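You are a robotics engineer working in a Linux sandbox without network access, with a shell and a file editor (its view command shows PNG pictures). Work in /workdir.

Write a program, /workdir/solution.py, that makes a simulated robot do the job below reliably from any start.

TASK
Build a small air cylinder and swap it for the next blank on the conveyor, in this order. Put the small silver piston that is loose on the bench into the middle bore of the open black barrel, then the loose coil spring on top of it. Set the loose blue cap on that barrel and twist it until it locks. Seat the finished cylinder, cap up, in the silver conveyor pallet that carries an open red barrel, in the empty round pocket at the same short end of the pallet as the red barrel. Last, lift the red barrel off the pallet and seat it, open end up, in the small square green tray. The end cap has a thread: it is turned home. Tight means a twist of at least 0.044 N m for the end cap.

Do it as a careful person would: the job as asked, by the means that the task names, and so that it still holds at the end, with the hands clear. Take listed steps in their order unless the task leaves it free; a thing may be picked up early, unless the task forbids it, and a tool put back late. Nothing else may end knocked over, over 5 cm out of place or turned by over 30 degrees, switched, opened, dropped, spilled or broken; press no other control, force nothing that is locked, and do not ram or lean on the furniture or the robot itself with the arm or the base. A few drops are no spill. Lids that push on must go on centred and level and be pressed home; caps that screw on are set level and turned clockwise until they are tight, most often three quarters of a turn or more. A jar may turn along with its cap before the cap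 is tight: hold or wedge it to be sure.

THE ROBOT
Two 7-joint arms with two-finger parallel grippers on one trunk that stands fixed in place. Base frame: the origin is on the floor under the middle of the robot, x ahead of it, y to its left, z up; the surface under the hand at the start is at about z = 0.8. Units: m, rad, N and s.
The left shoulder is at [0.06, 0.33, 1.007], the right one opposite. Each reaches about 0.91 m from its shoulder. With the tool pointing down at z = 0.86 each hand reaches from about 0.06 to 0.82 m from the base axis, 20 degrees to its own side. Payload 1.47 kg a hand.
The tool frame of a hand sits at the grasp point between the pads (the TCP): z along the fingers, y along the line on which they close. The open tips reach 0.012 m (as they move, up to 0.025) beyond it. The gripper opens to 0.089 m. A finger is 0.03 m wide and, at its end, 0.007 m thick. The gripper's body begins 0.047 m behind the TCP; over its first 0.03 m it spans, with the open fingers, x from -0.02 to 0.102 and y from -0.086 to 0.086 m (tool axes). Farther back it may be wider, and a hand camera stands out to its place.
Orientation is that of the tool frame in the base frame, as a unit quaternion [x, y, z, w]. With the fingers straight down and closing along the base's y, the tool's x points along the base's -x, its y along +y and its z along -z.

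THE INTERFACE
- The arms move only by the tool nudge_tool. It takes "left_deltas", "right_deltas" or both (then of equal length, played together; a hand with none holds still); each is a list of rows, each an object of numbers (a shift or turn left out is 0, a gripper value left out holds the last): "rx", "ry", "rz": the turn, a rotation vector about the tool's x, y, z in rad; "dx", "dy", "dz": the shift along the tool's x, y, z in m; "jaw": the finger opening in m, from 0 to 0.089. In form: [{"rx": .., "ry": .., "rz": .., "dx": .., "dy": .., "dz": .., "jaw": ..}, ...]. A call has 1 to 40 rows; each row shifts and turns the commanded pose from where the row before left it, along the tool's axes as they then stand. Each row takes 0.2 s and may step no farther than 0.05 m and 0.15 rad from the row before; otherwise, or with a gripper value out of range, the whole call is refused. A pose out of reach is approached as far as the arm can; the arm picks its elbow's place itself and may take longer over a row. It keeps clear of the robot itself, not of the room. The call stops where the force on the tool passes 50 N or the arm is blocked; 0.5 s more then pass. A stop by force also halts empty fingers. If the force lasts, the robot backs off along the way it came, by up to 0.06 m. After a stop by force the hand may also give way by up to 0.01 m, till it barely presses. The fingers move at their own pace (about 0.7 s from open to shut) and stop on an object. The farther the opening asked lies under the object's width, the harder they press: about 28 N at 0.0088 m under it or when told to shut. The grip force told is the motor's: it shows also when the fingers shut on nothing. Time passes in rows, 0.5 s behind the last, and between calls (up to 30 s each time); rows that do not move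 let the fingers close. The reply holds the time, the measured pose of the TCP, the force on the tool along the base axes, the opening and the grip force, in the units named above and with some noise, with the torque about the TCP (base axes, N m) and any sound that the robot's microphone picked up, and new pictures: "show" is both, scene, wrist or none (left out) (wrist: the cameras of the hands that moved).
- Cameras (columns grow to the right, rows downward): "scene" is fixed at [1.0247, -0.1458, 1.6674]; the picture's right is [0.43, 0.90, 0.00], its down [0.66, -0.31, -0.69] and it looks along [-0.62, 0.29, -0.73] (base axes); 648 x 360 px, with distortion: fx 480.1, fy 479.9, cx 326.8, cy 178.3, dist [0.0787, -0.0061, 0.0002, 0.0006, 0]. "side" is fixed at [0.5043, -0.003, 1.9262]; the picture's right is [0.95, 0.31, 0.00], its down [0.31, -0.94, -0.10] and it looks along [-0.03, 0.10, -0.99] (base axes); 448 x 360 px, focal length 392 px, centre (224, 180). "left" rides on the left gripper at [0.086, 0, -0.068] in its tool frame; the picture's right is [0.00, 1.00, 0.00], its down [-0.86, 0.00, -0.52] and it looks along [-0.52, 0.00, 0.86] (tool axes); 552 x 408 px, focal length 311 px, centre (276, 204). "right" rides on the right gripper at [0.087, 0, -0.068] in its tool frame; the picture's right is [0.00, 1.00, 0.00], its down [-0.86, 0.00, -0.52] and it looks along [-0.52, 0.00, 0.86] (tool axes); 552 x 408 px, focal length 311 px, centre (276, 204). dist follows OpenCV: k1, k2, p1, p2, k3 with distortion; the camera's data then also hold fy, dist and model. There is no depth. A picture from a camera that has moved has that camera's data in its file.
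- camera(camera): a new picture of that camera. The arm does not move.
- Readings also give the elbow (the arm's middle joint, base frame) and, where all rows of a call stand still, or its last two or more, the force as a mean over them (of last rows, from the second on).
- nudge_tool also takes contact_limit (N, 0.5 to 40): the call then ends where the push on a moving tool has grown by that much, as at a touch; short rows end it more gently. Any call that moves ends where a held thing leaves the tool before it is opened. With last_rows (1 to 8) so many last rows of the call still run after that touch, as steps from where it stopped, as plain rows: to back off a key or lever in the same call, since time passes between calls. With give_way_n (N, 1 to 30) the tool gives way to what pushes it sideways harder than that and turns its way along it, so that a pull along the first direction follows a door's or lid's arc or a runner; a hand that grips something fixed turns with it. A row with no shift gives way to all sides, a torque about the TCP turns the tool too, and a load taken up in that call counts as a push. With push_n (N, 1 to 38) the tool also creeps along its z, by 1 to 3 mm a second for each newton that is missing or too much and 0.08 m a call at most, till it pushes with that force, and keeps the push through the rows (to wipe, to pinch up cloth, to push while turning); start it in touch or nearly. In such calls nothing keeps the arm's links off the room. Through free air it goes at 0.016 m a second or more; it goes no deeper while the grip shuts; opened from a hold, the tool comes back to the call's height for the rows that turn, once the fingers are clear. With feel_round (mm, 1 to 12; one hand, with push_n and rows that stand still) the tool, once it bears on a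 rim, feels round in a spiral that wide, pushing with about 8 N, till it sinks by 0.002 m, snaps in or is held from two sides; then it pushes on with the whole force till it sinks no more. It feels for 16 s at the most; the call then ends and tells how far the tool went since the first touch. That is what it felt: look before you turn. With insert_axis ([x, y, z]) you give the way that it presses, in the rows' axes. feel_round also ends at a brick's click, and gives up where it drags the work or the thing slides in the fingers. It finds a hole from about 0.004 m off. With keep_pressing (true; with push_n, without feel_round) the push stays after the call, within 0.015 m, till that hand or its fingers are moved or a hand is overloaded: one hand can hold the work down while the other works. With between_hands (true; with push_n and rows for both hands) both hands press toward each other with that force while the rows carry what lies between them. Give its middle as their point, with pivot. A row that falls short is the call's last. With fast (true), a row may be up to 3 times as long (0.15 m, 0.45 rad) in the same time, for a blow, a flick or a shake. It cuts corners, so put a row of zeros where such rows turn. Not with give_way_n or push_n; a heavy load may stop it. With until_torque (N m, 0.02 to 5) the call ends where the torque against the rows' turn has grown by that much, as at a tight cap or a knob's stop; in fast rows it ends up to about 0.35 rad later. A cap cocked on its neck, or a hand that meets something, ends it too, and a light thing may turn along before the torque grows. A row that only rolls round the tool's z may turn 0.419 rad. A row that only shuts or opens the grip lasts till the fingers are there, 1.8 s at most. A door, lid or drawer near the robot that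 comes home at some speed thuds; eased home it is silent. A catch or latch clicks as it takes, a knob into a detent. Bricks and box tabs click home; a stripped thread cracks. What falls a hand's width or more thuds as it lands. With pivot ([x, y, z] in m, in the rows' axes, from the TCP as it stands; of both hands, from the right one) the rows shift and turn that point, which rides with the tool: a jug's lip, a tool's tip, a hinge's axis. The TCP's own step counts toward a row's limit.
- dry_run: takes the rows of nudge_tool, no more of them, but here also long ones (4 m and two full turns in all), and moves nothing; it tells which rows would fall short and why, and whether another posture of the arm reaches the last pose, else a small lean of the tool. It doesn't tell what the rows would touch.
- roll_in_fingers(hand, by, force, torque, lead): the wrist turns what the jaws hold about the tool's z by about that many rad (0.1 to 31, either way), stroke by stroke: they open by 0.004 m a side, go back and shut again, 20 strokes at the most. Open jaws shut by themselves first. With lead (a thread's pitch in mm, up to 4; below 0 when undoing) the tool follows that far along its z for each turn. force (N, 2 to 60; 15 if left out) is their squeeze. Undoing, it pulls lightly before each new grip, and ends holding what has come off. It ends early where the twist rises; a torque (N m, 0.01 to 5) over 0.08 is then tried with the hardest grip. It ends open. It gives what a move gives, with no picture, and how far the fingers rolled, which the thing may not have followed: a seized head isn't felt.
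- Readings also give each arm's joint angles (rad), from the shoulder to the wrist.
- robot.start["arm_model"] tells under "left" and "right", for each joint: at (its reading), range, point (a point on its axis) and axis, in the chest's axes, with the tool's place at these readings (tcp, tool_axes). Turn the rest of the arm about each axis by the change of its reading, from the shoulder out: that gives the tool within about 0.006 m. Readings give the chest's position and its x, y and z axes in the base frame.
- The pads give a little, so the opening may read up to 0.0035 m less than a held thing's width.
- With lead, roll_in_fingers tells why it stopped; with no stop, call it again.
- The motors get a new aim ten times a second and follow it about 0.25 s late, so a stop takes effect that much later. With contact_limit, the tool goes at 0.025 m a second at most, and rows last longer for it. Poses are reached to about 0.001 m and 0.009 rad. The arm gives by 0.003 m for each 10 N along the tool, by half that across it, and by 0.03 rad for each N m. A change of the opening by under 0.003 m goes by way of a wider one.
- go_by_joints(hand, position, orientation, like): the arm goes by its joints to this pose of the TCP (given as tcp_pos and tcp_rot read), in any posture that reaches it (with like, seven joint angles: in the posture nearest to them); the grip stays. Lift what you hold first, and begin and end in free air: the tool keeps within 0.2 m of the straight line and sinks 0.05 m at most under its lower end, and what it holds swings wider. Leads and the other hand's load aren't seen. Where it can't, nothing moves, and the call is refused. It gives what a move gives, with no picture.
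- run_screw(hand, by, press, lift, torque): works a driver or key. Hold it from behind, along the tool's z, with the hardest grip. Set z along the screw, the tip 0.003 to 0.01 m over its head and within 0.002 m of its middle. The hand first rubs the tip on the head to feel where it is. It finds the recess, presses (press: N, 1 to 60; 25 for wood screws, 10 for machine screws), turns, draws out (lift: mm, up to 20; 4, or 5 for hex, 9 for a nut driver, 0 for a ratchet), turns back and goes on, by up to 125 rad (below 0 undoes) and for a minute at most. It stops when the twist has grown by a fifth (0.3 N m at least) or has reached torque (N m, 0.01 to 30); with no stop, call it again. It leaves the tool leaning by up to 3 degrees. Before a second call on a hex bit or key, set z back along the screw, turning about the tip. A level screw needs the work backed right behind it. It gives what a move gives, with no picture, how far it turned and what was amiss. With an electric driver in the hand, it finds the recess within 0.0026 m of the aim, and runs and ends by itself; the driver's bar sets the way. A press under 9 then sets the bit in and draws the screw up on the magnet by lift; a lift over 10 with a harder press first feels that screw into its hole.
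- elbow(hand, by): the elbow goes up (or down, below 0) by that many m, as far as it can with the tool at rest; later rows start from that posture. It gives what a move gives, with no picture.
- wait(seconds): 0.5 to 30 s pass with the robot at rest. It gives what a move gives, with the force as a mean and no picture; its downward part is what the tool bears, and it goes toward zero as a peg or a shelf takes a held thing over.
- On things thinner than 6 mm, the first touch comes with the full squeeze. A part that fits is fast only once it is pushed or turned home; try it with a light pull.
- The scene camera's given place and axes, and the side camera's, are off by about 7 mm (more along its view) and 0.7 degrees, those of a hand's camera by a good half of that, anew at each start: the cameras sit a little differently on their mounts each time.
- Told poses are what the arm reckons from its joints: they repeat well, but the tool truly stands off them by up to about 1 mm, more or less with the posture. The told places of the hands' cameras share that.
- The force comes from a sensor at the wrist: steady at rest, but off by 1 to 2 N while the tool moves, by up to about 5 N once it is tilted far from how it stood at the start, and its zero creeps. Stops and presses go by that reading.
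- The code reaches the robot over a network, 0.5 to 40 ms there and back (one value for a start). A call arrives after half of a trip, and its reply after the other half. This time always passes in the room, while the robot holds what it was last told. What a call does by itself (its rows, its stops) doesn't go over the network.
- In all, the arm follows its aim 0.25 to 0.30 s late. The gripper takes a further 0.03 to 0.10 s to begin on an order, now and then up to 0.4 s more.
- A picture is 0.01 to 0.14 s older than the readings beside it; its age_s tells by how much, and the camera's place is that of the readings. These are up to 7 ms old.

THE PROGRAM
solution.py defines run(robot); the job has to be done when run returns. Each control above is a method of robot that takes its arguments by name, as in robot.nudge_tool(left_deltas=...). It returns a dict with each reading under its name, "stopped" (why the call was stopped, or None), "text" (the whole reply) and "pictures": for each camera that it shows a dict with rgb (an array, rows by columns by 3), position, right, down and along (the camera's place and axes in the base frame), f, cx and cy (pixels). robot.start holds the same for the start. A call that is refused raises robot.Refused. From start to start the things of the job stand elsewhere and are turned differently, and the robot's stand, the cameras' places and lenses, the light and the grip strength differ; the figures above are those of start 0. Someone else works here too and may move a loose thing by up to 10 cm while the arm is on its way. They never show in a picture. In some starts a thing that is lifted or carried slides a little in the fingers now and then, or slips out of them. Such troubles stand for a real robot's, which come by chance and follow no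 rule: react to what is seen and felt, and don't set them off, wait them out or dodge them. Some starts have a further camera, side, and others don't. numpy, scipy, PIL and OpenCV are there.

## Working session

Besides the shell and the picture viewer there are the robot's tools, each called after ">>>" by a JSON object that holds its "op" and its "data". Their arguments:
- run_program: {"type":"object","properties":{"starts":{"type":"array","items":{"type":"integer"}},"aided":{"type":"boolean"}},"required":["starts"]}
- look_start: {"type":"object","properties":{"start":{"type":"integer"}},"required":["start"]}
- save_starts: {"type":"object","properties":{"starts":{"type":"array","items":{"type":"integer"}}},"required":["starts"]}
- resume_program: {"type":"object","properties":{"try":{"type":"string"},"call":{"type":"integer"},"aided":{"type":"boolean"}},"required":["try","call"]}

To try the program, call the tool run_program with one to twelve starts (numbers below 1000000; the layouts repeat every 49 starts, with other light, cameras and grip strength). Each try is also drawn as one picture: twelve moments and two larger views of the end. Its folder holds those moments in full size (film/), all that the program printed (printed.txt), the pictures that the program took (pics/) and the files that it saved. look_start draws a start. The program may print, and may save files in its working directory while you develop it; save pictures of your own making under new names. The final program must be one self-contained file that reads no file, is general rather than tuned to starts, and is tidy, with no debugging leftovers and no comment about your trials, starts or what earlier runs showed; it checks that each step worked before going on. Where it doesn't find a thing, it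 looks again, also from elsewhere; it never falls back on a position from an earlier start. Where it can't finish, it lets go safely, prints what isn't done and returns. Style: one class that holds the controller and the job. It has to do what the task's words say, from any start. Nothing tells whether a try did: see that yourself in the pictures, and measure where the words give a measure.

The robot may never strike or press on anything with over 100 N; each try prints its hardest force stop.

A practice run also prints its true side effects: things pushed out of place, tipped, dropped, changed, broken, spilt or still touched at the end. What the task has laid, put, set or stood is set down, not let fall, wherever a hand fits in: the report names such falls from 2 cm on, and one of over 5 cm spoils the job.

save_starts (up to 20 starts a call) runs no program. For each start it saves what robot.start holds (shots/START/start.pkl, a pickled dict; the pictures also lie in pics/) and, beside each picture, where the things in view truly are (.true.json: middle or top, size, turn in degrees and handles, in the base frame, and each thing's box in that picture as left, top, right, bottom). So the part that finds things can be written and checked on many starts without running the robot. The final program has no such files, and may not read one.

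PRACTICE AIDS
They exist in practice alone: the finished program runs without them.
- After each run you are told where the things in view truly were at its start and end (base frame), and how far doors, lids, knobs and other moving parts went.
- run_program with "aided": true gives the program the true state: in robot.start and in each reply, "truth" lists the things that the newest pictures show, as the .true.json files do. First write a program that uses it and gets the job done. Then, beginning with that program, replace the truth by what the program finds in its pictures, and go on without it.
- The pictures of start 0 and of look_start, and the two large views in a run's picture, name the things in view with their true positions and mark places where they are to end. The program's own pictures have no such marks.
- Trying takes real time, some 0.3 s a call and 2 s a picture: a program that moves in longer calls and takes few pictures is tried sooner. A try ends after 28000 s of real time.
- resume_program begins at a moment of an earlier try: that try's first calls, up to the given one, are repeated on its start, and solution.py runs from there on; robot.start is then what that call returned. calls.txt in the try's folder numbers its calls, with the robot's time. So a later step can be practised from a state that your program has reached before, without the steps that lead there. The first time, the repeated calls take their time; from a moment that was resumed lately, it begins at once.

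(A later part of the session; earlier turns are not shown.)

```bash
cd /workdir; wc -l dev/main.py; sed -n 1,420p dev/main.py
```

```text
996 dev/main.py
"""Builds an air cylinder on the bench and swaps it for the blank on the conveyor pallet."""
from contextlib import suppress
from types import SimpleNamespace

import cv2
import numpy as np
from scipy.optimize import least_squares
from scipy.spatial.transform import Rotation

UP = np.array([0.0, 0.0, 1.0])
LEVEL = np.array([1.0, 1.0, 0.0])
BENCH = 0.8
AHEAD = np.array([0.45, 0.0, BENCH])
SIDE = {'left': 1, 'right': -1}
STILL = {'dx': 0.0}
OPEN = 0.089
TIPS_TOGETHER = 0.022
CAMERA = np.array([0.087, 0.0, -0.068])
ATTEMPTS = 14
SHIFTS = np.array([0, -1, 1, 1j, -1j, -2, 2, 0, -1 + 1j, 1 - 1j, 1 + 1j, -1 - 1j, 2j, -2j, -3, 3, 0])


def part(name, **facts):
    """A thing's sizes in m, measured up from its base. A coloured thing is known by its silhouette from `foot`
    to `height`, a silver one by `rings` of (radius, height). It may stand at `levels` over the bench. From afar
    it scores at `least` so much, from near about `usual`. It is gripped `depth` under its top. In the barrel it
    is known by the ring that it `shows`. Toppled, it `lies` with its middle so high and its axis so far over."""
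    plain = dict(colour=None, rings=None, square=False, foot=0.0, levels=(0.0,), least=0.36, usual=1.0)
    return SimpleNamespace(**{**plain, 'name': name, **facts})


PISTON = part('piston', width=0.008, height=0.022, depth=0.015, least=0.15, usual=0.39, shows=(0.0025, 0.0245),
              rings=[(0.0079, 0.001), (0.0079, 0.004), (0.004, 0.022), (0.0015, 0.0225)], lies=(0.0062, 1.785))
SPRING = part('spring', width=0.0153, height=0.016, depth=0.009, least=0.15, usual=0.46, shows=(0.0071, 0.023),
              rings=[(0.0078, 0.002), (0.0078, 0.014)], lies=(0.0077, np.pi / 2))
BARREL = part('black barrel', colour='black', width=0.04, height=0.025)
CAP = part('cap', colour='blue', width=0.04, foot=0.005, height=0.008, depth=0.006)
CYLINDER = part('cylinder', colour='blue', width=0.04, foot=0.026, height=0.029, depth=0.015,
                levels=(0.0, 0.145, 0.185))
BLANK = part('red barrel', colour='red', width=0.04, foot=0.006, height=0.025, depth=0.011, least=0.2,
             levels=(0.145, 0.185, 0.0))
TRAY = part('tray', colour='green', width=0.06, height=0.01, square=True)
POCKET = part('pocket', rings=[(0.021, 0.007)], height=0.007)
SILVER = (PISTON, SPRING)


# Geometry

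def turn(vector):
    return Rotation.from_rotvec(vector).as_matrix()


def angle_between(a, b):
    return Rotation.from_matrix(a.T @ b).magnitude()


def flat_distance(a, b):
    return float(np.hypot(a[0] - b[0], a[1] - b[1]))


def shoulder(hand):
    return np.array([0.06, 0.33 * SIDE[hand], 1.007])


def tip_reach(jaw):
    """How far the fingertips reach beyond the TCP at this opening."""
    return np.sqrt(0.055 ** 2 - (jaw / 2 - 0.009) ** 2) - 0.030


def arm_reach(z, tilt):
    """How far from its shoulder an arm can hold the TCP at this height, with the tool tilted outward."""
    wrist = z + 0.247 * np.cos(tilt) - 0.076 * np.sin(tilt) - 1.007
    return np.sqrt(0.635 ** 2 - wrist ** 2) + 0.247 * np.sin(tilt) + 0.076 * np.cos(tilt)


# Pictures

def as_view(picture, mount):
    rgb = picture['rgb'].astype(np.float32)
    axes = np.column_stack([picture['right'], picture['down'], picture['along']])
    view = SimpleNamespace(rgb=rgb, shade=cv2.GaussianBlur(np.log(rgb.mean(2) + 20), (0, 0), 0.6),
                           f=picture['f'], centre=np.array([picture['cx'], picture['cy']]) - 0.5,
                           told_origin=np.array(picture['position'], float),
                           told_axes=Rotation.from_matrix(axes).as_matrix())
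    return mounted(view, mount)


def mounted(view, mount):
    """The view with its camera shifted and turned on its mount."""
    view.origin = view.told_origin + view.told_axes @ mount[:3]
    view.axes = view.told_axes @ turn(mount[3:6])
    return view


def project(view, points):
    local = (points - view.origin) @ view.axes
    return view.centre + view.f * local[..., :2] / local[..., 2:]


def sample(image, pixels):
    """The picture's values at a grid of pixels; NaN outside of it."""
    return cv2.remap(image, pixels.astype(np.float32), None, cv2.INTER_CUBIC, borderValue=np.nan)


def from_above(view, image, centre, half, cell):
    """The picture laid on the level plane through `centre`; columns run along x, rows along y."""
    n = int(round(half / cell))
    plane = np.column_stack([[cell, 0, 0], [0, cell, 0], centre - [n * cell, n * cell, 0] - view.origin])
    lens = np.array([[view.f, 0, view.centre[0]], [0, view.f, view.centre[1]], [0, 0, 1]])
    return cv2.warpPerspective(image, lens @ view.axes.T @ plane, (2 * n + 1,) * 2,
                               flags=cv2.INTER_LINEAR | cv2.WARP_INVERSE_MAP, borderValue=np.nan)


def channel(view, colour):
    """A grey picture in which things of this colour are bright."""
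    r, g, b = np.moveaxis(view.rgb, 2, 0)
    return {'black': -r, 'blue': b - 1.3 * r, 'red': r - g, 'green': g - (r + b) / 2}[colour]


def tinted(view, colour):
    """1 where the picture has this colour, 0 elsewhere."""
    r, g, b = np.moveaxis(cv2.GaussianBlur(view.rgb, (0, 0), 1.0) + 6, 2, 0)
    return {'black': np.maximum(g, b) < 0.33 * np.percentile(g, 85), 'blue': (b > 1.7 * r) & (b > 1.3 * g),
            'red': r > 1.5 * np.maximum(g, b), 'green': g > 1.15 * np.maximum(r, b)}[colour].astype(np.float32)


def painted(view):
    return np.max([tinted(view, colour) for colour in ('black', 'blue', 'red', 'green')], 0)


def detail(view):
    """Near 1 where the picture has fine detail; near 0 on plain faces and along straight seams."""
    corners = np.abs(cv2.cornerMinEigenVal(view.shade, 5))
    return corners / (corners + 0.022 ** 2 + 6 * np.percentile(corners, 15))


def slopes(flat):
    return np.nan_to_num(cv2.Sobel(flat, -1, 1, 0) + 1j * cv2.Sobel(flat, -1, 0, 1)) / 8


def edge_field(view, centre, half, cell):
    """The edges on the level plane through `centre`, as complex numbers up to 1 that hold twice their direction."""
    slope = slopes(from_above(view, view.shade, centre, half, cell))
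    return slope ** 2 / (np.abs(slope) ** 2 + (0.03 * cell * view.f / np.linalg.norm(view.origin - centre)) ** 2)


def ring_mean(flat, inner, outer, cell, unseen=0.0):
    """For each cell, the mean over a ring round it."""
    n = int(outer / cell) + 1
    radius = np.hypot(*np.mgrid[-n:n + 1, -n:n + 1]) * cell
    kernel = ((radius >= inner) & (radius <= outer)).astype(np.float32)
    return cv2.filter2D(np.nan_to_num(flat, nan=unseen), -1, kernel / kernel.sum())


def peaks(score, centre, cell, count=1, apart=0.02):
    """The best cells of a score laid round `centre`, as (place, score)."""
    score, found = np.array(score, np.float32), []
    for _ in range(count):
        row, column = np.unravel_index(score.argmax(), score.shape)
        found.append((centre + np.array([column - len(score) // 2, row - len(score) // 2, 0]) * cell, score.max()))
        cv2.circle(score, (int(column), int(row)), int(apart / cell), -1, -1)
    return found


def ring_scores(view, rings, centre, half, cell):
    """For each place round `centre`, how well the picture's edges follow these (radius, height) rings."""
    pixel = np.linalg.norm(view.origin - centre) / view.f
    scores = []
    for radius, height in rings:
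        n = int(np.ceil((radius + 2 * pixel) / cell))
        edge = edge_field(view, centre + height * UP, (round(half / cell) + n) * cell, cell)
        y, x = np.mgrid[-n:n + 1, -n:n + 1] * cell
        weight = np.exp(-0.5 * ((np.hypot(x, y) - radius) / (0.6 * pixel)) ** 2)
        kernel = weight / weight.sum() * np.exp(2j * np.arctan2(y, x))
        score = cv2.filter2D(edge.real, -1, kernel.real) + cv2.filter2D(edge.imag, -1, kernel.imag)
        scores.append(score[n:-n, n:-n])
    return np.mean(scores, 0)


def patch_scores(view, thing, centre, half, cell):
    """For each place round `centre`, how much it looks like a lone patch of the thing's colour and size."""
    radius, n = thing.width / 2, int(1.1 * thing.width / cell) + 1
    flat = from_above(view, tinted(view, thing.colour), centre + (thing.foot + thing.height) / 2 * UP,
                      (round(half / cell) + n) * cell, cell)
    score = ring_mean(flat, 0.35 * radius, radius, cell) - ring_mean(flat, 1.3 * radius, 2.2 * radius, cell, 0.3)
    return score[n:-n, n:-n]


def outline(view, thing, place):
    """Points on an upright thing's silhouette, from its base, with tangents and outward normals."""
    radius, eye = thing.width / 2, view.origin - place
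    angle, along = np.linspace(0, 2 * np.pi, 72, endpoint=False), np.zeros(72)
    if thing.square:
        slope = slopes(from_above(view, channel(view, thing.colour), place, 0.8 * thing.width, 0.001))
        yaw = np.angle(np.sum(slope ** 4 / (np.abs(slope) ** 2 + 1))) / 4
        angle, along = yaw + np.repeat(np.arange(4), 18) * np.pi / 2, np.tile(np.linspace(-0.85, 0.85, 18), 4) * radius
    outward = np.column_stack([np.cos(angle), np.sin(angle), 0 * angle])
    tangent = np.cross(UP, outward)
    heights = np.where(outward @ eye > radius, thing.foot, thing.height)
    points = radius * outward + along[:, None] * tangent + heights[:, None] * UP
    distance = np.hypot(*eye[:2])
    if distance > 1.2 * radius and thing.height - thing.foot > 0.015:
        angle = np.arctan2(eye[1], eye[0]) + np.repeat([-1, 1], 6) * np.arccos(radius / distance)
        sides = np.column_stack([np.cos(angle), np.sin(angle), 0 * angle])
        heights = np.tile(np.linspace(thing.foot, thing.height, 8)[1:-1], 2)
        points = np.vstack([points, radius * sides + heights[:, None] * UP])
        outward, tangent = np.vstack([outward, sides]), np.vstack([tangent, np.tile(UP, (12, 1))])
    return points, tangent, outward


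def find_edges(view, thing, place, reach):
    """The silhouette's points and, for each, the strongest edge within `reach` pixels of where it should show."""
    points, tangent, outward = outline(view, thing, place)
    pixels = project(view, place + points)
    normal = (project(view, place + points + 1e-4 * tangent) - pixels) @ [[0, -1], [1, 0]]
    normal *= np.sign(np.sum((project(view, place + points + 1e-4 * outward) - pixels) * normal, 1))[:, None]
    normal /= np.linalg.norm(normal, axis=1, keepdims=True) + 1e-12
    steps = np.arange(-reach - 1, reach + 1.01, 0.125)
    profile = sample(channel(view, thing.colour), pixels[:, None] + steps[:, None] * normal[:, None])
    drop = np.nan_to_num(profile[:, :-16] - profile[:, 16:])
    found = pixels + steps[8:-8][drop.argmax(1), None] * normal
    clear = drop.max(1) > max(8.0, 0.25 * np.percentile(drop.max(1), 75))
    return SimpleNamespace(view=view, points=points[clear], pixels=found[clear], normal=normal[clear], count=len(clear))


def edge_misses(edges, place, bias):
    return np.concatenate([np.sum((e.pixels - project(e.view, place + e.points)) * e.normal, 1) - bias for e in edges])


def fit_outline(views, thing, guess, half, free_height):
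    """Fits a thing's place to its silhouettes; also tells the share of the outline that agrees."""
    place, bias, share = np.array(guess, float), 0.0, 0.0
    for reach in (max(3.0, min(half, 0.005) * views[0].f / np.linalg.norm(views[0].origin - place)), 3, 2):
        edges = [find_edges(v, thing, place, reach) for v in views]
        if sum(len(e.points) for e in edges) < 12:
            return place, 0.0

        def misses(x):
            return np.r_[edge_misses(edges, place + x[:3] / 1000, x[3]), x[2:] * [0.02 if free_height else 1e3, 2]]
        result = least_squares(misses, [0, 0, 0, bias], loss='cauchy', f_scale=reach / 4)
        place, bias = place + result.x[:3] / 1000, result.x[3]
        share = np.sum(np.abs(result.fun[:-2]) < 1.0) / sum(e.count for e in edges)
    return (place if free_height else np.r_[place[:2], guess[2]]), float(share)


def fit_rings(views, rings, guess, half):
    cell = max(half / 100, np.linalg.norm(views[0].origin - guess) / views[0].f / 4)
    return peaks(np.mean([ring_scores(view, rings, guess, half, cell) for view in views], 0), guess, cell)[0]


def fit(views, thing, guess, half, free_height=False):
    """A thing's place within about `half` of a guess, and how well it fits there, from 0 to 1."""
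    if thing.rings:
        return fit_rings(views, thing.rings, guess, half)
    starts = [guess]
    if half > 0.005:
        starts.append(peaks(sum(patch_scores(view, thing, guess, half, 0.001) for view in views), guess, 0.001)[0][0])
        starts.append(fit_rings(views, [(thing.width / 2, thing.height)], guess, half)[0])
    return max((fit_outline(views, thing, start, half, free_height) for start in starts), key=lambda item: item[1])


def fit_mount(views, thing, guess):
    """Fits the camera's offset on its mount together with the place of a round thing seen in all views."""
    places, x = [fit([view], thing, guess, 0.02, True)[0] for view in views], np.zeros(9)
    for reach in (4, 3, 2):
        edges = [find_edges(view, thing, place, reach) for view, place in zip(views, places)]

        def misses(y):
            for view in views:
                mounted(view, y[:6] / 1000)
            return np.r_[edge_misses(edges, guess + np.r_[y[6:8], 0] / 1000, y[8]), y[:6] / [2, 2, 2, 3.5, 3.5, 3.5]]
        result = least_squares(misses, x, loss='cauchy', f_scale=reach ** 2 / 8)
        x = result.x
        places = [guess + np.r_[x[6:8], 0] / 1000] * len(views)
    return x[:6] / 1000, places[0], float(np.sum(np.abs(result.fun[:-6]) < 1.2) / sum(e.count for e in edges))


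def contours(thing, eye):
    """The curves that a silver part shows to an eye, in the part's own axes and from its middle."""
    share = np.linspace(-0.5, 0.5, 60)
    angle = np.arctan2(eye[1], eye[0]) + np.pi * share * (2 if thing is SPRING else 1)
    ring = np.column_stack([np.cos(angle), np.sin(angle), 0 * angle])
    if thing is SPRING:
        return np.array([0.0072 * ring + height * UP for height in np.linspace(-0.007, 0.007, 8)])
    rims = [radius * ring + height * UP for radius, height in ((0.0079, -0.011), (0.0079, -0.007), (0.004, 0.011))]
    return np.array(rims + [0.004 * ring[end] + (0.003 + 0.015 * share[:, None]) * UP for end in (0, -1)])


def stencil(curves, eye, n, cell):
    """The edges that curves cast from an eye onto the level plane through their origin. An edge that runs on
    straight beyond them counts against them."""
    flat = (curves - (curves - eye) * curves[..., 2:] / (curves[..., 2:] - eye[2])) @ [1, 1j, 0] / cell
    along, drawn = np.gradient(flat, axis=1), np.zeros((2 * n + 1,) * 2, np.complex64)
    for beyond, weight in ((0.0, -1.0), (-0.018, 0.5), (0.018, 0.5)):
        at = flat + along / np.abs(along) * beyond / cell + (n + 0.5) * (1 + 1j)
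        np.add.at(drawn, (at.imag.astype(int), at.real.astype(int)), weight * along ** 2 / np.abs(along))
    return np.dstack([drawn.real, drawn.imag]) / np.float32(np.abs(along).sum())


def fit_toppled(views, thing, guess, half):
    """Fits a silver part that lies on its side; tells its place, how well it fits and where its top points."""
    cell, n, centre, fits = 0.0005, 72, guess + thing.lies[0] * UP, []
    fields = [edge_field(view, centre, half + n * cell, cell) for view in views]
    fields = [cv2.GaussianBlur(np.dstack([f.real, f.imag]).astype(np.float32), (0, 0), 0.8) for f in fields]
    for heading in np.radians(np.arange(0, 360, 5)):
        axes, scores = turn(heading * UP) @ turn([0, thing.lies[1], 0]), []
        for view, field in zip(views, fields):
            eye = view.origin - centre
            scores.append(cv2.matchTemplate(field, stencil(contours(thing, eye @ axes) @ axes.T, eye, n, cell),
                                            cv2.TM_CCORR))
        fits.append((*peaks(np.mean(scores, 0), guess, cell)[0], axes[:, 2]))
    return max(fits, key=lambda item: item[1])


def relief(views, place):
    """How much of a place's surroundings shows bright edges that lie off the bench, as those of fixtures do."""
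    half, cell, n = 0.08, 0.001, 80
    edges, stray = [], 1.0
    for view in views:
        shade, parts = (from_above(view, image, place, half, cell) for image in (view.shade, painted(view)))
        edges.append(np.float32(np.abs(slopes(shade)) > 0.04))
        bright = cv2.dilate(np.nan_to_num(shade), np.ones((9, 9))) > np.nanmedian(shade[60:-60, 60:-60]) - 0.35
        stray = stray * bright * (1 - cv2.dilate(np.nan_to_num(parts, nan=1), np.ones((7, 7))))
    shared = np.min([cv2.dilate(edge, np.ones((5, 5))) for edge in edges], 0)
    return float(ring_mean(stray * np.max(edges, 0) * (1 - shared), 0.025, half, cell)[n, n])


def speck_scores(view, busy, centre, half, cell):
    """For each place round `centre`, how much it looks like a small, round, shiny thing on the bright bench."""
    shade = from_above(view, view.shade, centre, half, cell)
    bright = (shade > cv2.dilate(cv2.blur(np.nan_to_num(shade), (11, 11)), np.ones((47, 47))) - 0.5).astype(np.float32)
    coloured = from_above(view, painted(view), centre, half, cell)
    rings = np.max([ring_scores(view, kind.rings, centre, half, cell) / kind.usual for kind in SILVER], 0)
    return (rings * ring_mean(busy, 0, 0.008, cell) * (1 - ring_mean(busy, 0.015, 0.022, cell, 0.3))
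            * ring_mean(bright, 0.012, 0.03, cell) * (1 - ring_mean(coloured, 0, 0.016, cell, 1.0)) ** 2)


def spot(view, thing):
    """The places where a view from high up seems to show the thing."""
    found, cell, half = [], 0.001 if thing in SILVER else 0.0015, 0.42
    for level in thing.levels:
        centre = (view.origin + 0.3 * view.axes[:, 2]) * LEVEL + (BENCH + level) * UP
        busy = from_above(view, detail(view), centre + 0.008 * UP, half, cell)
        scores = (speck_scores(view, busy, centre, half, cell) if thing in SILVER
                  else patch_scores(view, thing, centre, half, cell))
        inner = max(0.85 * thing.width, 0.025)
        scores *= 1 - ring_mean(busy, inner, inner + 0.025, cell, 0.3)
        for place, score in peaks(scores, centre, cell, 5 if thing in SILVER else 3, max(thing.width, 0.02)):
            if thing.colour and score > thing.least:
                place, match = fit([view], thing, place, 0.005, level > 0)
                score *= match
            if score > thing.least and abs(place[2] - centre[2]) < 0.03:
                found.append(SimpleNamespace(place=place, score=score, view=view))
    return found


def obstacles(view, centre, half, cell):
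    """For each place round `centre`, how much seems to stand there; 1 where the view does not reach."""
    busy, dark = (from_above(view, image, centre, half, cell) for image in (detail(view), tinted(view, 'black')))
    dark = cv2.morphologyEx(np.nan_to_num(dark), cv2.MORPH_OPEN, np.ones((round(0.012 / cell),) * 2))
    return ring_mean(np.maximum(busy, dark), 0, 0.01, cell, 1.0)


def clutter(view, place, width, axes):
    """How much stands where the fingers would come down on a thing of this width."""
    cell, n = 0.002, 40
    across = axes[:, 1] * (width / 2 + 0.016)
    fingers = np.array([[side * across + x * np.cross(axes[:, 1], UP) for x in (-0.01, 0, 0.01)] for side in (-1, 1)])
    return float(sample(obstacles(view, place + 0.02 * UP, n * cell, cell), n + fingers[..., :2] / cell).mean())


def crowding(view, start, end):
    """The most that seems to stand in the way of a hand that skims the bench from one thing to another."""
    cell, n, middle = 0.002, 130, (start + end) / 2
    lane = np.zeros((2 * n + 1,) * 2, np.uint8)
    ends = [tuple(int(v) for v in n + (place - middle)[:2] / cell) for place in (start, end)]
    cv2.line(lane, *ends, 1, int(0.07 / cell))
    for point in ends:
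        cv2.circle(lane, point, int(0.038 / cell), 0, -1)
    return float(np.max(lane * obstacles(view, middle + 0.012 * UP, n * cell, cell)))


def glint(view, place, radius, height):
    """The usual brightness along a level ring, which may be a little wider or narrower than told."""
    angle = np.linspace(0, 2 * np.pi, 40, endpoint=False)
    ring = np.column_stack([np.cos(angle), np.sin(angle), 0 * angle])
    points = place + height * UP + ring * (radius + np.array([-0.0008, 0, 0.0008]))[:, None, None]
    return float(np.median(sample(view.shade, project(view, points)).max(0)))


class CylinderJob:
    """Drives the two arms through the job, looking before and after each step."""

    def __init__(self, robot):
        self.robot = robot
        self.reading = dict(robot.start)
        self.hand, self.tilt, self.strained = None, 0.0, False
        self.goal = {hand: self.pose(hand) for hand in SIDE}
        self.held, self.depot, self.offered = None, None, None
        self.mount, self.view, self.overviews = {}, None, []
        self.places, self.last_seen, self.last_held, self.strikes = {}, {}, {}, []
        self.loose, self.attempt = list(SILVER), 0
        for hand in SIDE:
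            self.keep(as_view(robot.start['pictures'][hand], np.zeros(6)), 150)

    # Moving

    def pose(self, hand=None):
        hand = hand or self.hand
        return (np.array(self.reading[hand + '_tcp_pos'], float),
                Rotation.from_quat(self.reading[hand + '_tcp_rot']).as_matrix())

    def bearing(self, place):
        x, y, _ = place - shoulder(self.hand)
        return np.arctan2(y, x)

    def facing(self, place, swing, tilt=0.0):
        """Fingers-down tool axes with the camera `swing` degrees round from the shoulder's side of a place."""
        heading = self.bearing(place) + SIDE[self.hand] * np.radians(swing)
        return turn(heading * UP) @ turn([0, tilt, 0]) @ np.diag([-1.0, 1.0, -1.0])
```

```bash
cd /workdir; sed -n 420,1000p dev/main.py
```

```text
        return turn(heading * UP) @ turn([0, tilt, 0]) @ np.diag([-1.0, 1.0, -1.0])

    def stance(self, place, swing=0, lean=0.0):
        """The tool axes for work at a place; a tilted tool points away from the shoulder."""
        return self.facing(place, (180 if self.tilt else 70) + swing, self.tilt + lean)

    def heading(self, place, axes, wrist=0.0):
        """The heading of tool axes, unwrapped to lie near the one that this angle of the last joint gives."""
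        near = self.bearing(place) + np.pi + SIDE[self.hand] * wrist
        return near + (np.arctan2(-axes[0, 1], axes[1, 1]) - near + np.pi) % (2 * np.pi) - np.pi

    def in_reach(self, place, axes):
        """The nearest place at the same height where the arm can hold these axes."""
        out = (place - shoulder(self.hand)) * LEVEL
        distance = np.linalg.norm(out)
        return place + out * (np.clip(distance, 0.2, arm_reach(place[2], np.arcsin(axes[2, 0]))) / distance - 1)

    def nudge(self, rows, **options):
        """Plays rows; tells whether they were stopped early."""
        reply = self.robot.nudge_tool(**{self.hand + '_deltas': rows}, **options)
        self.reading.update(reply)
        self.strained = 'out of reach' in reply['text']
        if reply['stopped'] or self.strained or 'push_n' in options:
            self.goal[self.hand] = self.pose()
        if self.held and self.reading[self.hand + '_opening'] < self.held.thing.width - 0.004:
            name, self.held = self.held.thing.name, None
            self.last_seen[name] = self.last_held[name] = self.pose()[0]
            raise RuntimeError(f'the {name} slipped out of the fingers')
        if self.strained:
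            raise RuntimeError('a pose is out of reach')
        return bool(reply['stopped'])

    def move(self, place, axes=None, jaw=None, step=0.045, rest=0, **options):
        """Moves the TCP along a straight line; tells whether it was stopped on the way."""
        start, first = self.goal[self.hand]
        wrist = self.reading[self.hand + '_joint angles'][6]
        swing = 0.0 if axes is None else self.heading(place, axes) - self.heading(start, first, wrist)
        axes = first if axes is None else axes
        lean = Rotation.from_matrix(first.T @ turn(-swing * UP) @ axes).as_rotvec()
        count = int(max(np.linalg.norm(place - start) / step, (abs(swing) + np.linalg.norm(lean)) / 0.14)) + 1
        path = [turn(swing * s * UP) @ first @ turn(lean * s) for s in np.linspace(0, 1, count + 1)]
        rows = []
        for before, after in zip(path, path[1:]):
            values = np.r_[before.T @ (place - start) / count, Rotation.from_matrix(before.T @ after).as_rotvec()]
            rows.append(dict(zip(('dx', 'dy', 'dz', 'rx', 'ry', 'rz'), values.tolist())))
        if jaw is not None:
            rows[0]['jaw'] = float(jaw)
        rows += [STILL] * rest
        self.goal[self.hand] = (np.array(place, float), axes)
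        return any(self.nudge(rows[i:i + 40], **options) for i in range(0, len(rows), 40))

    def sweep(self, place, axes=None, jaw=None, **options):
        """Moves through what should be free air."""
        if self.move(place, axes, jaw, **options):
            raise RuntimeError('the hand was stopped on its way')

    def go(self, place, axes=None, jaw=None):
        """Moves through free air and comes to rest; takes up any offset that a touch left in the commanded pose."""
        for _ in range(2):
            self.sweep(place, axes, jaw, rest=2)
            (at, now), axes = self.pose(), self.goal[self.hand][1]
            if np.linalg.norm(at - place) < 0.0014 and angle_between(now, axes) < 0.012:
                return
            self.goal[self.hand] = (at, now)

    def lift(self, distance):
        self.sweep(self.goal[self.hand][0] + distance * UP, step=0.012)

    def lower(self, distance, force, step=0.001):
        """Goes straight down till something is touched; tells whether it was."""
        return self.move(self.goal[self.hand][0] - distance * UP, step=step, contact_limit=force)

    def hang(self):
        """How far the fingertips, or what they hold, hang under the TCP."""
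        return max(0.025, -(self.goal[self.hand][1] @ self.held.point)[2] if self.held else 0.0)

    def travel(self, place, axes, jaw=None):
        """Goes to a pose over whatever lies between: the parts on the bench, or the conveyor."""
        start, first = self.goal[self.hand]
        clear = BENCH + self.hang() + (0.22 if max(start[2], place[2]) > BENCH + 0.18 else 0.048)
        if start[2] < clear - 0.002:
            self.sweep(self.in_reach(np.r_[start[:2], clear], first))
        if place[2] < clear - 0.002:
            self.sweep(self.in_reach(np.r_[place[:2], clear], axes), axes, jaw)
        self.go(place, axes, jaw)

    def set_jaw(self, jaw):
        self.nudge([{'jaw': float(jaw)}] + [STILL] * 3)

    def park(self):
        """Takes the hand up and out to its own side."""
        place = shoulder(self.hand) + [0.27, 0.23 * SIDE[self.hand], 0.2]
        self.travel(place, self.facing(place, 120), OPEN)

    def unwind(self):
        """Takes an arm that ran out of reach up and, by its joints, back to the posture that it started in."""
        (at, axes), first = self.pose(), self.robot.start
        with suppress(RuntimeError):
            self.sweep(self.in_reach(np.r_[at[:2], max(at[2], BENCH + 0.3)], axes))
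        if self.pose()[0][2] > BENCH + 0.25:
            with suppress(self.robot.Refused):
                self.reading.update(self.robot.go_by_joints(
                    hand=self.hand, position=first[self.hand + '_tcp_pos'], orientation=first[self.hand + '_tcp_rot'],
                    like=first[self.hand + '_joint angles']))
            self.goal[self.hand] = self.pose()

    def use(self, hand):
        """Makes this the working hand, with the other one parked."""
        if hand != self.hand:
            self.hand = 'left' if hand == 'right' else 'right'
            self.park()
            self.hand = hand

    def use_hand_for(self, mark, *others, tilts=(0.0,)):
        """Takes the hand that reaches all these things, with the least tilt of the tool that lets it, and
        calibrates its camera on the first of them."""
        places = [self.find(thing) for thing in (mark, *others)]
        for tilt in tilts:
            spare = {hand: min(arm_reach(p[2] + 0.1, tilt) - flat_distance(p, shoulder(hand)) for p in places)
                     for hand in SIDE}
            hand = self.hand if spare[self.hand] > 0.08 else max(SIDE, key=spare.get)
            if spare[hand] > 0.02:
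                self.use(hand)
                self.tilt = tilt
                return self.calibrate(mark)
        for thing in (mark, *others):
            self.miss(thing)
        raise RuntimeError('no hand reaches that far')

    # Looking

    def look(self):
        picture = self.robot.camera(camera=self.hand)['pictures'][self.hand]
        self.view = as_view(picture, self.mount.get(self.hand, np.zeros(6)))
        return self.view

    def look_at(self, place, axes, height, slant=None, aside=0.0):
        """Takes a picture with the TCP `height` over a place, or shifted so that the line of sight has this slant."""
        station = place + height * UP + aside * axes[:, 1]
        if slant is not None:
            ahead, camera = np.cross(axes[:, 1], UP), axes @ CAMERA
            slant = max(slant - np.arcsin(axes[2, 0]), -0.15)
            station -= ahead * (ahead @ camera + (height + camera[2]) * np.tan(slant))
        self.travel(self.in_reach(station, axes), axes, OPEN)
        return self.look()

    def keep(self, view, swing):
        view.swing, view.time = swing, self.reading['time_s']
        self.overviews.append(view)
        return view

    def overview(self, place, swing):
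        """Takes and keeps a picture of a place's surroundings from a safe height, or from as near as the arm gets."""
        ease = {hand: abs(flat_distance(place, shoulder(hand)) - 0.44) for hand in SIDE}
        if ease.get(self.hand, 1.0) > 0.2:
            self.use(min(SIDE, key=ease.get))
        try:
            self.look_at(place, self.facing(place, swing), min(0.27, BENCH + 0.38 - place[2]), slant=0.4)
        except RuntimeError:
            self.look()
            self.recover()
        return self.keep(self.view, swing)

    def is_open(self, lead):
        """Tells whether a lead is in the work space, is no other thing's place and hasn't proved empty."""
        taken = [place for name, place in self.places.items() if name not in (POCKET.name, TRAY.name)]
        empty = [time for place, time in self.strikes if flat_distance(lead.place, place) < 0.015]
        reach = 0.85 if lead.place[2] > BENCH else 0.68
        return (lead.place[0] > 0.2 and min(flat_distance(lead.place, shoulder(hand)) for hand in SIDE) < reach
                and all(flat_distance(lead.place, place) > 0.015 for place in taken)
                and len(empty) < 2 and all(time < lead.view.time for time in empty))

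    def search(self, thing):
        """Finds a place on which two views from high up agree. A thing that went astray is first sought where
        it was last, any other in the pictures at hand; then comes a look all round."""
        middle = self.last_held.get(thing.name, self.places.get(BARREL.name, AHEAD))
        near = 0.15 if thing.name in self.last_held else 0.3
        grid = sorted((np.array([x, y, BENCH + thing.levels[0]]) for x in (0.35, 0.55) for y in (-0.3, 0.0, 0.25, 0.5)),
                      key=lambda place: flat_distance(place, middle))
        lookouts = [(place, swing) for swing in (60, 150) for place in grid]
        views = self.overviews[:2] + self.overviews[2:][-4:]
        if thing.name in self.last_seen:
            lookouts[:0] = [(np.r_[self.last_seen[thing.name][:2], BENCH], swing) for swing in (60, 150)]
            views = []
        leads = [lead for view in views for lead in spot(view, thing)]
        for lookout in lookouts:
            for _ in range(3):
                lead = max(filter(self.is_open, leads), default=None,
                           key=lambda item: item.score / (1 + (flat_distance(item.place, middle) / near) ** 2))
                if not lead:
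                    break
                fresh = spot(self.overview(lead.place, 210 - lead.view.swing), thing)
                for other in sorted(fresh, key=lambda item: -item.score):
                    if np.linalg.norm(other.place - lead.place) < (0.06 if lead.place[2] > BENCH else 0.018):
                        return other.place
                self.strikes.append((lead.place, self.reading['time_s']))
                leads += fresh
            leads += spot(self.overview(*lookout), thing)
        self.strikes = []
        raise RuntimeError(f'the {thing.name} is nowhere to be seen')

    def search_pocket(self):
        """Finds the empty pocket next to the red barrel: those at the pallet's other end are twice as far off."""
        blank = self.locate(BLANK)
        for swing in (0, 30, 90 if not self.tilt else -30):
            view = self.look_at(blank, self.stance(blank, swing), 0.16, slant=0.44)
            for place, score in peaks(ring_scores(view, POCKET.rings, blank, 0.09, 0.0004), blank, 0.0004, 4):
                if score > 0.4 and 0.045 < flat_distance(place, blank) < 0.09:
                    return place
        raise RuntimeError('there is no empty pocket beside the red barrel')

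    def find(self, thing):
        """Roughly where a thing's base is."""
        if thing.name not in self.places:
            self.places[thing.name] = self.search_pocket() if thing is POCKET else self.search(thing)
        return self.places[thing.name]

    def miss(self, thing):
        """Gives up a thing's place; returns the trouble to raise."""
        self.last_seen[thing.name] = self.places.pop(thing.name)
        self.strikes.append((self.last_seen[thing.name], self.reading['time_s']))
        return RuntimeError(f'the {thing.name} is not where it was seen')

    def calibrate(self, thing):
        """Finds how this hand's camera sits on its mount, from views all round a thing on the bench."""
        if self.hand in self.mount:
            return
        place = self.find(thing)
        poses = [(50, 0.175, None, -0.04), (50, 0.09, None, 0.0), (110, 0.10, 0.25, 0.0),
                 (170, 0.09, None, 0.0), (170, 0.175, 0.25, 0.04)]
        views = [self.look_at(place, self.facing(place, swing), *pose) for swing, *pose in poses]
        mount, place, share = fit_mount(views, thing, place)
        if share < 0.72:
            raise self.miss(thing)
        self.mount[self.hand], self.places[thing.name] = mount, place

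    def examine(self, thing, place):
        """Takes a close look at a place; tells just where the thing stands there, if it does."""
        raised = bool(thing.colour and place[2] > BENCH + 0.002)
        views = [self.look_at(place, self.stance(place), 0.1 if thing is TRAY else 0.08, slant)
                 for slant in ((None, 0.25) if raised else (0.25,))]
        found, score = fit(views, thing, place, 0.012, raised)
        return found if score > 0.52 else None

    def identify(self, thing, place):
        """Like `examine`, for the silver parts: these look like each other and like bolts, and they may have
        toppled. The hand only goes down where the bench is bare."""
        if relief([self.look_at(place, self.stance(place, swing), 0.24, slant=0.4) for swing in (0, 90)],
                  np.r_[place[:2], BENCH]) > 0.06:
            return None
        views = [self.look_at(place, self.stance(place, swing), 0.08, slant)
                 for swing, slant in ((80, None), (0, None), (0, 0.25))]
        kind, found, score = max(((kind, *fit(views, kind, place, 0.012)) for kind in self.loose),
                                 key=lambda item: item[2] / item[0].usual)
        if score < 0.8 * kind.usual:
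            middle, lying, top = fit_toppled(views, thing, place, 0.012)
            if lying > 0.38 * max(score / kind.usual, 0.45):
                self.stand_up(thing, middle, top)
                raise RuntimeError(f'the {thing.name} had toppled')
        if score < 0.55 * kind.usual:
            return None
        if kind is not thing:
            del self.places[thing.name]
            self.places[kind.name] = found
            raise RuntimeError(f'that is the {kind.name}, not the {thing.name}')
        return found

    def locate(self, thing):
        """Just where a thing's base is. A place that a close look does not bear out is given up."""
        place = self.find(thing)
        try:
            found = (self.identify if thing in SILVER else self.examine)(thing, place)
        except RuntimeError:
            if self.places.get(thing.name) is place:
                self.miss(thing)
            raise
        if found is None:
            raise self.miss(thing)
        self.places[thing.name] = found
        return found
< truncated lines 281-282 >
... roomiest(self, place, width, swings):
        """Of these swings, the first that keeps the fingers clear of whatever the last picture shows near a place."""
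        costs = [clutter(self.view, place, width, self.stance(place, swing)) for swing in swings]
        return next(swing for swing, cost in zip(swings, costs) if cost < min(costs) + 0.03)

    def way_is_free(self, start, end):
        """Looks whether the bench is bare between two things."""
        middle = (start + end) / 2
        swing = np.degrees(np.arctan2(*(end - start)[1::-1]) + np.pi / 2 - self.bearing(middle)) * SIDE[self.hand]
        view = self.look_at(middle, self.facing(middle, 50 + (swing - 50) % 180), 0.24, slant=0.3)
        return crowding(view, start, end) < 0.5

    # Handling

    def held_base(self):
        at, axes = self.pose()
        return at + axes @ self.held.point

    def touch(self, place, axes, jaw=TIPS_TOGETHER, above=0.008):
        """Feels with the fingertips for a surface; tells how far it is above the place where it is expected."""
        top = place + tip_reach(jaw) * UP
        self.travel(top + above * UP, axes, jaw)
        return self.pose()[0][2] - top[2] if self.lower(above + 0.004, 2) else -np.inf

    def grip(self, thing, place, swing, depth, lean=0.0):
        """Shuts the fingers on a thing, with their tips `depth` under its top."""
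        axes, wide = self.stance(place, swing, lean), thing.width + 0.01
        goal = place + (thing.height - depth) * UP - axes @ [-0.012 * axes[2, 0], 0, tip_reach(thing.width)]
        self.travel(goal + (depth + 0.03) * UP, axes, wide)
        if self.move(goal, step=0.003, rest=1, contact_limit=3):
            raise RuntimeError(f'the fingers met something on the way to the {thing.name}')
        self.set_jaw(max(thing.width - 0.011, 0.001))
        if not -0.004 < self.reading[self.hand + '_opening'] - thing.width < 0.002:
            self.open_and_leave(wide)
            raise RuntimeError(f'the fingers missed the {thing.name}')
        at, now = self.pose()
        self.last_seen[thing.name] = self.last_held[thing.name] = place
        self.strikes = []
        self.held = SimpleNamespace(thing=thing, swing=swing, point=now.T @ (place - at) * [1, 0, 1])
        self.places.pop(thing.name, None)

    def pick(self, thing):
        """Grips a thing and lifts it just clear."""
        place = self.locate(thing)
        swings = np.roll((0, -30, 30) if self.tilt else (0, 30, 60, 90, 120, 150), -self.attempt)
        self.grip(thing, place, self.roomiest(place, thing.width, swings), thing.depth)
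        if place[2] < BENCH + 0.002:
            self.depot = place
        self.lift(0.01 if thing in (*SILVER, CAP) else 0.02)

    def open_and_leave(self, jaw):
        self.set_jaw(jaw)
        self.lift(0.035)

    def release(self):
        thing, self.held = self.held.thing, None
        self.open_and_leave(thing.width + 0.008)

    def set_down(self):
        self.lower(0.022, 3)
        self.places[self.held.thing.name] = np.r_[self.held_base()[:2], BENCH]
        self.release()

    def put_down(self):
        """Sets the held thing down on the spot of the bench that was cleared last."""
        axes = self.stance(self.depot, self.held.swing)
        self.travel(self.depot + 0.015 * UP - axes @ self.held.point, axes)
        self.set_down()

    def stand_up(self, thing, place, top):
        """Takes a toppled part by its foot with a corner of the fingertips, tips it up and lets it settle.
        A piston that points the wrong way for the wrist is only turned round."""
        swing = np.degrees(np.arctan2(-top[1], -top[0]) - self.bearing(place)) * SIDE[self.hand] % 360
        backward = not 50 < swing < 310
        if backward:
            top, swing = -top, (swing + 180) % 360
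        self.grip(part(thing.name, width=0.0155, height=0.016), place + (0.014 - thing.height / 2) * top * LEVEL,
                  swing - 70, 0.013, lean=-0.14)
        self.depot = place
        self.lift(0.01)
        wrists = {swing: place - 0.25 * self.facing(place, swing, 1.1)[:, 2] for swing in range(240, 300, 15)}
        aside = next((swing for swing, wrist in wrists.items() if np.hypot(*wrist[:2]) > 0.15), 300)
        for swing, tilt in [(70, -0.14)] if backward and thing is PISTON else [(aside, 0.0), (aside, 1.1)]:
            if self.move(self.goal[self.hand][0], self.facing(place, swing, tilt), contact_limit=8):
                raise RuntimeError(f'there is no room to stand the {thing.name} up')
        self.set_down()
        self.places[thing.name] = np.r_[self.pose()[0][:2], BENCH]

    def bring(self, thing, target):
        """Takes a thing to just over its target, skimming the bench where the way is free; returns that place."""
        place, start = self.find(target), self.find(thing)
        if flat_distance(start, place) > 0.04:
            place = self.locate(target)
        skim = target is BARREL and flat_distance(start, place) > 0.07 and self.way_is_free(start, place)
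        self.pick(thing)
        self.offered, axes = thing, self.stance(place, self.held.swing)
        at, goal = self.goal[self.hand][0], place + (target.height + 0.01) * UP - axes @ self.held.point
        if skim:
            beside = goal + (at - goal) * 0.065 / flat_distance(at, goal)
            self.sweep(np.r_[beside[:2], at[2]], axes, step=0.022)
            self.sweep(np.r_[beside[:2], goal[2]])
        (self.go if skim else self.travel)(goal, axes)
        if self.lower(0.007, 3, step=0.0025):
            self.lift(0.003)
        return place

    def centre(self, place, axes):
        """Brings the held thing's base over a place. The arm's places come in steps of about a millimetre, so
        the last of the miss is taken out by leaning the tool."""
        goal = place - axes @ self.held.point
        goal[2] = self.goal[self.hand][0][2]
        if flat_distance(self.held_base(), place) > 0.0015 or angle_between(self.goal[self.hand][1], axes) > 0.03:
            self.go(goal, axes)
        for _ in range(6):
            base, (goal, goal_axes) = self.held_base(), self.goal[self.hand]
            miss = (place - base) * LEVEL
            if np.linalg.norm(miss) < 0.00025:
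                return
            leaned = turn(np.cross(miss, UP) / (goal - base)[2]) @ goal_axes
            if angle_between(leaned, axes) < 0.025:
                self.sweep(goal, leaned, rest=2)
            else:
                self.sweep(goal + miss + (goal_axes - axes) @ self.held.point * LEVEL, axes, rest=2)

    def insert(self, rim, sink, trials, force):
        """Tries the held thing on the middle of a `rim` till it goes more than `sink` past it; tells whether it did.
        A trial is a further swing and a shift, as a complex number in the tool's x and y. A thing that has slid
        in the fingers bears sooner, so the highest bearing so far counts as the rim."""
        highest = rim[2]
        for swing, shift in trials:
            axes = self.stance(rim, self.held.swing + swing)
            self.centre(rim + shift.real * np.cross(UP, axes[:, 1]) + shift.imag * axes[:, 1], axes)
            if not self.lower(self.held_base()[2] - rim[2] + 2 * sink + 0.004, force):
                break
            height = self.held_base()[2]
            if height < highest - sink:
                return True
            highest = max(highest, height)
            self.lift(highest + 0.003 - height)
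        return False

    # The job

    def in_bore(self, thing):
        """Feels that nothing stands on the barrel, and looks whether the thing shows bright in its black sleeve."""
        barrel = self.locate(BARREL)
        rise = self.touch(barrel + BARREL.height * UP, self.stance(barrel), jaw=0.003, above=0.028)
        if rise > 0.004:
            self.places[thing.name] = barrel + (BARREL.height + rise - thing.height) * UP
            return False
        barrel = self.locate(BARREL)
        return glint(self.view, barrel, *thing.shows) - glint(self.view, barrel, 0.0105, 0.023) > 0.5

    def load(self, thing):
        """Puts the piston or the spring into the barrel's bore, as far as the fingers can follow it."""
        if self.offered is not thing or thing.name in self.places or not self.in_bore(thing):
            self.offered = None
            self.use_hand_for(BARREL, thing)
            barrel = self.bring(thing, BARREL)
            if not self.insert(barrel + 0.0245 * UP, 0.004, [(0, shift) for shift in 0.0007 * SHIFTS], 3.5):
                raise RuntimeError(f'the {thing.name} did not go into the bore')
            self.release()
            if not self.in_bore(thing):
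                raise RuntimeError(f'the {thing.name} is not in the bore')
        self.loose.remove(thing)

    def cap_is_on(self):
        """Looks whether the cap lies on the barrel; one that is far off its middle is noted to be picked anew."""
        barrel = self.find(BARREL)
        place = self.examine(CYLINDER, barrel)
        if place is not None and flat_distance(place, barrel) > 0.0045:
            self.places[CAP.name] = place + BARREL.height * UP
        return place is not None and CAP.name not in self.places

    def lay_cap(self, barrel):
        self.centre(barrel, self.stance(barrel, self.held.swing))
        if not self.lower(0.012, 2.5):
            raise self.miss(BARREL)
        self.release()

    def square_cap(self):
        """Squeezes cap and barrel from two sides: being equally wide, both move to the fingers' middle."""
        for swing in (90, 0):
            barrel = self.find(BARREL)
            self.grip(CYLINDER, barrel, swing, 0.009)
            at, axes = self.pose()
            self.places[BARREL.name] = barrel + axes[:, 1] * LEVEL * ((at + 0.018 * axes[:, 2] - barrel) @ axes[:, 1])
            self.release()

    def cap_rise(self):
        """Feels how far the cap stands above where it is when tight."""
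        barrel = self.find(BARREL)
        return self.touch(barrel + CYLINDER.height * UP, self.stance(barrel))

    def set_cap(self):
        """Lays the cap on the barrel and tries one heading after another, till its three lugs drop into the
        notches. For that it is held by its very rim, so that the fingers stay above the barrel."""
        if self.offered is not CAP or not self.cap_is_on():
            self.use_hand_for(BARREL, CAP)
            self.lay_cap(self.bring(CAP, BARREL))
            if not self.cap_is_on():
                raise RuntimeError('the cap does not lie on the barrel')
        self.square_cap()
        rise = self.cap_rise()
        if rise > 0.0024:
            base = self.find(BARREL) + (CYLINDER.height - CAP.height + rise) * UP
            self.grip(CAP, base, 0, 0.0035)
            self.lift(0.003)
            if not self.insert(base, 0.0017, [(swing, 0) for swing in (24, 48, 72, 96, 108, 84, 60, 36, 12, 0)], 2.5):
                self.lay_cap(base)
                raise RuntimeError('the cap did not find the notches')
            self.release()
            rise = self.cap_rise()
        if abs(rise) > 0.0024:
            raise RuntimeError('the cap does not sit in the barrel')
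        self.places[CYLINDER.name] = self.places.pop(BARREL.name)

    def twist(self, rows, push):
        """Presses on the cap and turns it clockwise; tells how far it went, if its resistance stopped it."""
        before = self.pose()[1]
        stopped = self.nudge([STILL] * 6 + [{'rz': 0.035}] * rows, push_n=push, until_torque=0.09)
        return angle_between(before, self.pose()[1]) if stopped else np.inf

    def tighten(self):
        """Turns the cap home with the fingertips on its top, whose push also holds the barrel on the bench."""
        self.use_hand_for(CYLINDER)
        place = self.locate(CYLINDER)
        rise = self.touch(place + CYLINDER.height * UP, self.facing(place, 135 + 35 * SIDE[self.hand]))
        if rise < -0.003:
            raise self.miss(CYLINDER)
        push = min(20 + 6 * self.attempt, 35)
        first, second = self.twist(34, push), self.twist(12, push)
        rise = self.pose()[0][2] - tip_reach(TIPS_TOGETHER) - BENCH - CYLINDER.height
        self.places[CYLINDER.name] = np.r_[self.pose()[0][:2], BENCH]
        self.lift(0.03)
        if first == np.inf or second > 0.09 or rise > 0.0025 or (first < 0.2 and not self.attempt):
            raise RuntimeError('the cap is not tight yet')

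    def seat(self, thing, target, floor):
        """Stands a thing on the floor of the pocket or the tray, and looks whether it stays there."""
        self.use_hand_for(CYLINDER if target is POCKET else TRAY, BLANK, tilts=(0.0, 0.54, 0.75))
        place = self.bring(thing, target)
        trials = [(0, shift) for shift in 0.0013 * SHIFTS]
        if not self.insert(place + target.height * UP, (target.height - floor) / 2, trials, 4):
            raise RuntimeError(f'the {thing.name} did not go into the {target.name}')
        self.release()
        self.places[thing.name] = place + floor * UP
        off = self.locate(thing) - (self.locate(TRAY) if target is TRAY else place)
        if np.hypot(*off[:2]) > 0.004 or off[2] > floor + 0.0022:
            raise RuntimeError(f'the {thing.name} does not sit in the {target.name}')

    def recover(self):
        """Eases the hand off whatever it met, and sets down what it holds."""
        self.goal[self.hand] = self.pose()
        if self.strained:
            self.unwind()
        elif self.pose()[0][2] < BENCH + 0.22:
            self.move(self.pose()[0] + 0.01 * UP)
        if self.held:
            self.put_down()

    def complete(self, step):
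        """Tries a step again and again till it has worked; tells whether it has."""
        for self.attempt in range(ATTEMPTS):
            try:
                if self.attempt and self.hand:
                    self.recover()
                step()
                return True
            except (RuntimeError, self.robot.Refused) as trouble:
                print(f'Trouble: {trouble}.')
        return False

    def withdraw(self):
        """Sets down whatever is still held and takes the hand clear."""
        if self.held:
            self.put_down()
        if self.hand:
            self.park()

    def run(self):
        steps = {'putting the piston into the barrel': lambda: self.load(PISTON),
                 'putting the spring on the piston': lambda: self.load(SPRING),
                 'setting the cap on the barrel': self.set_cap,
                 'tightening the cap': self.tighten,
                 'seating the cylinder in the pallet': lambda: self.seat(CYLINDER, POCKET, 0.0),
                 'seating the red barrel in the tray': lambda: self.seat(BLANK, TRAY, 0.004)}
        left = list(steps)
        while left and self.complete(steps[left[0]]):
            left.pop(0)
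        self.complete(self.withdraw)
        print('Not done: ' + '; '.join(left) + '.' if left else 'The job is done.')


def run(robot):
    CylinderJob(robot).run()
```

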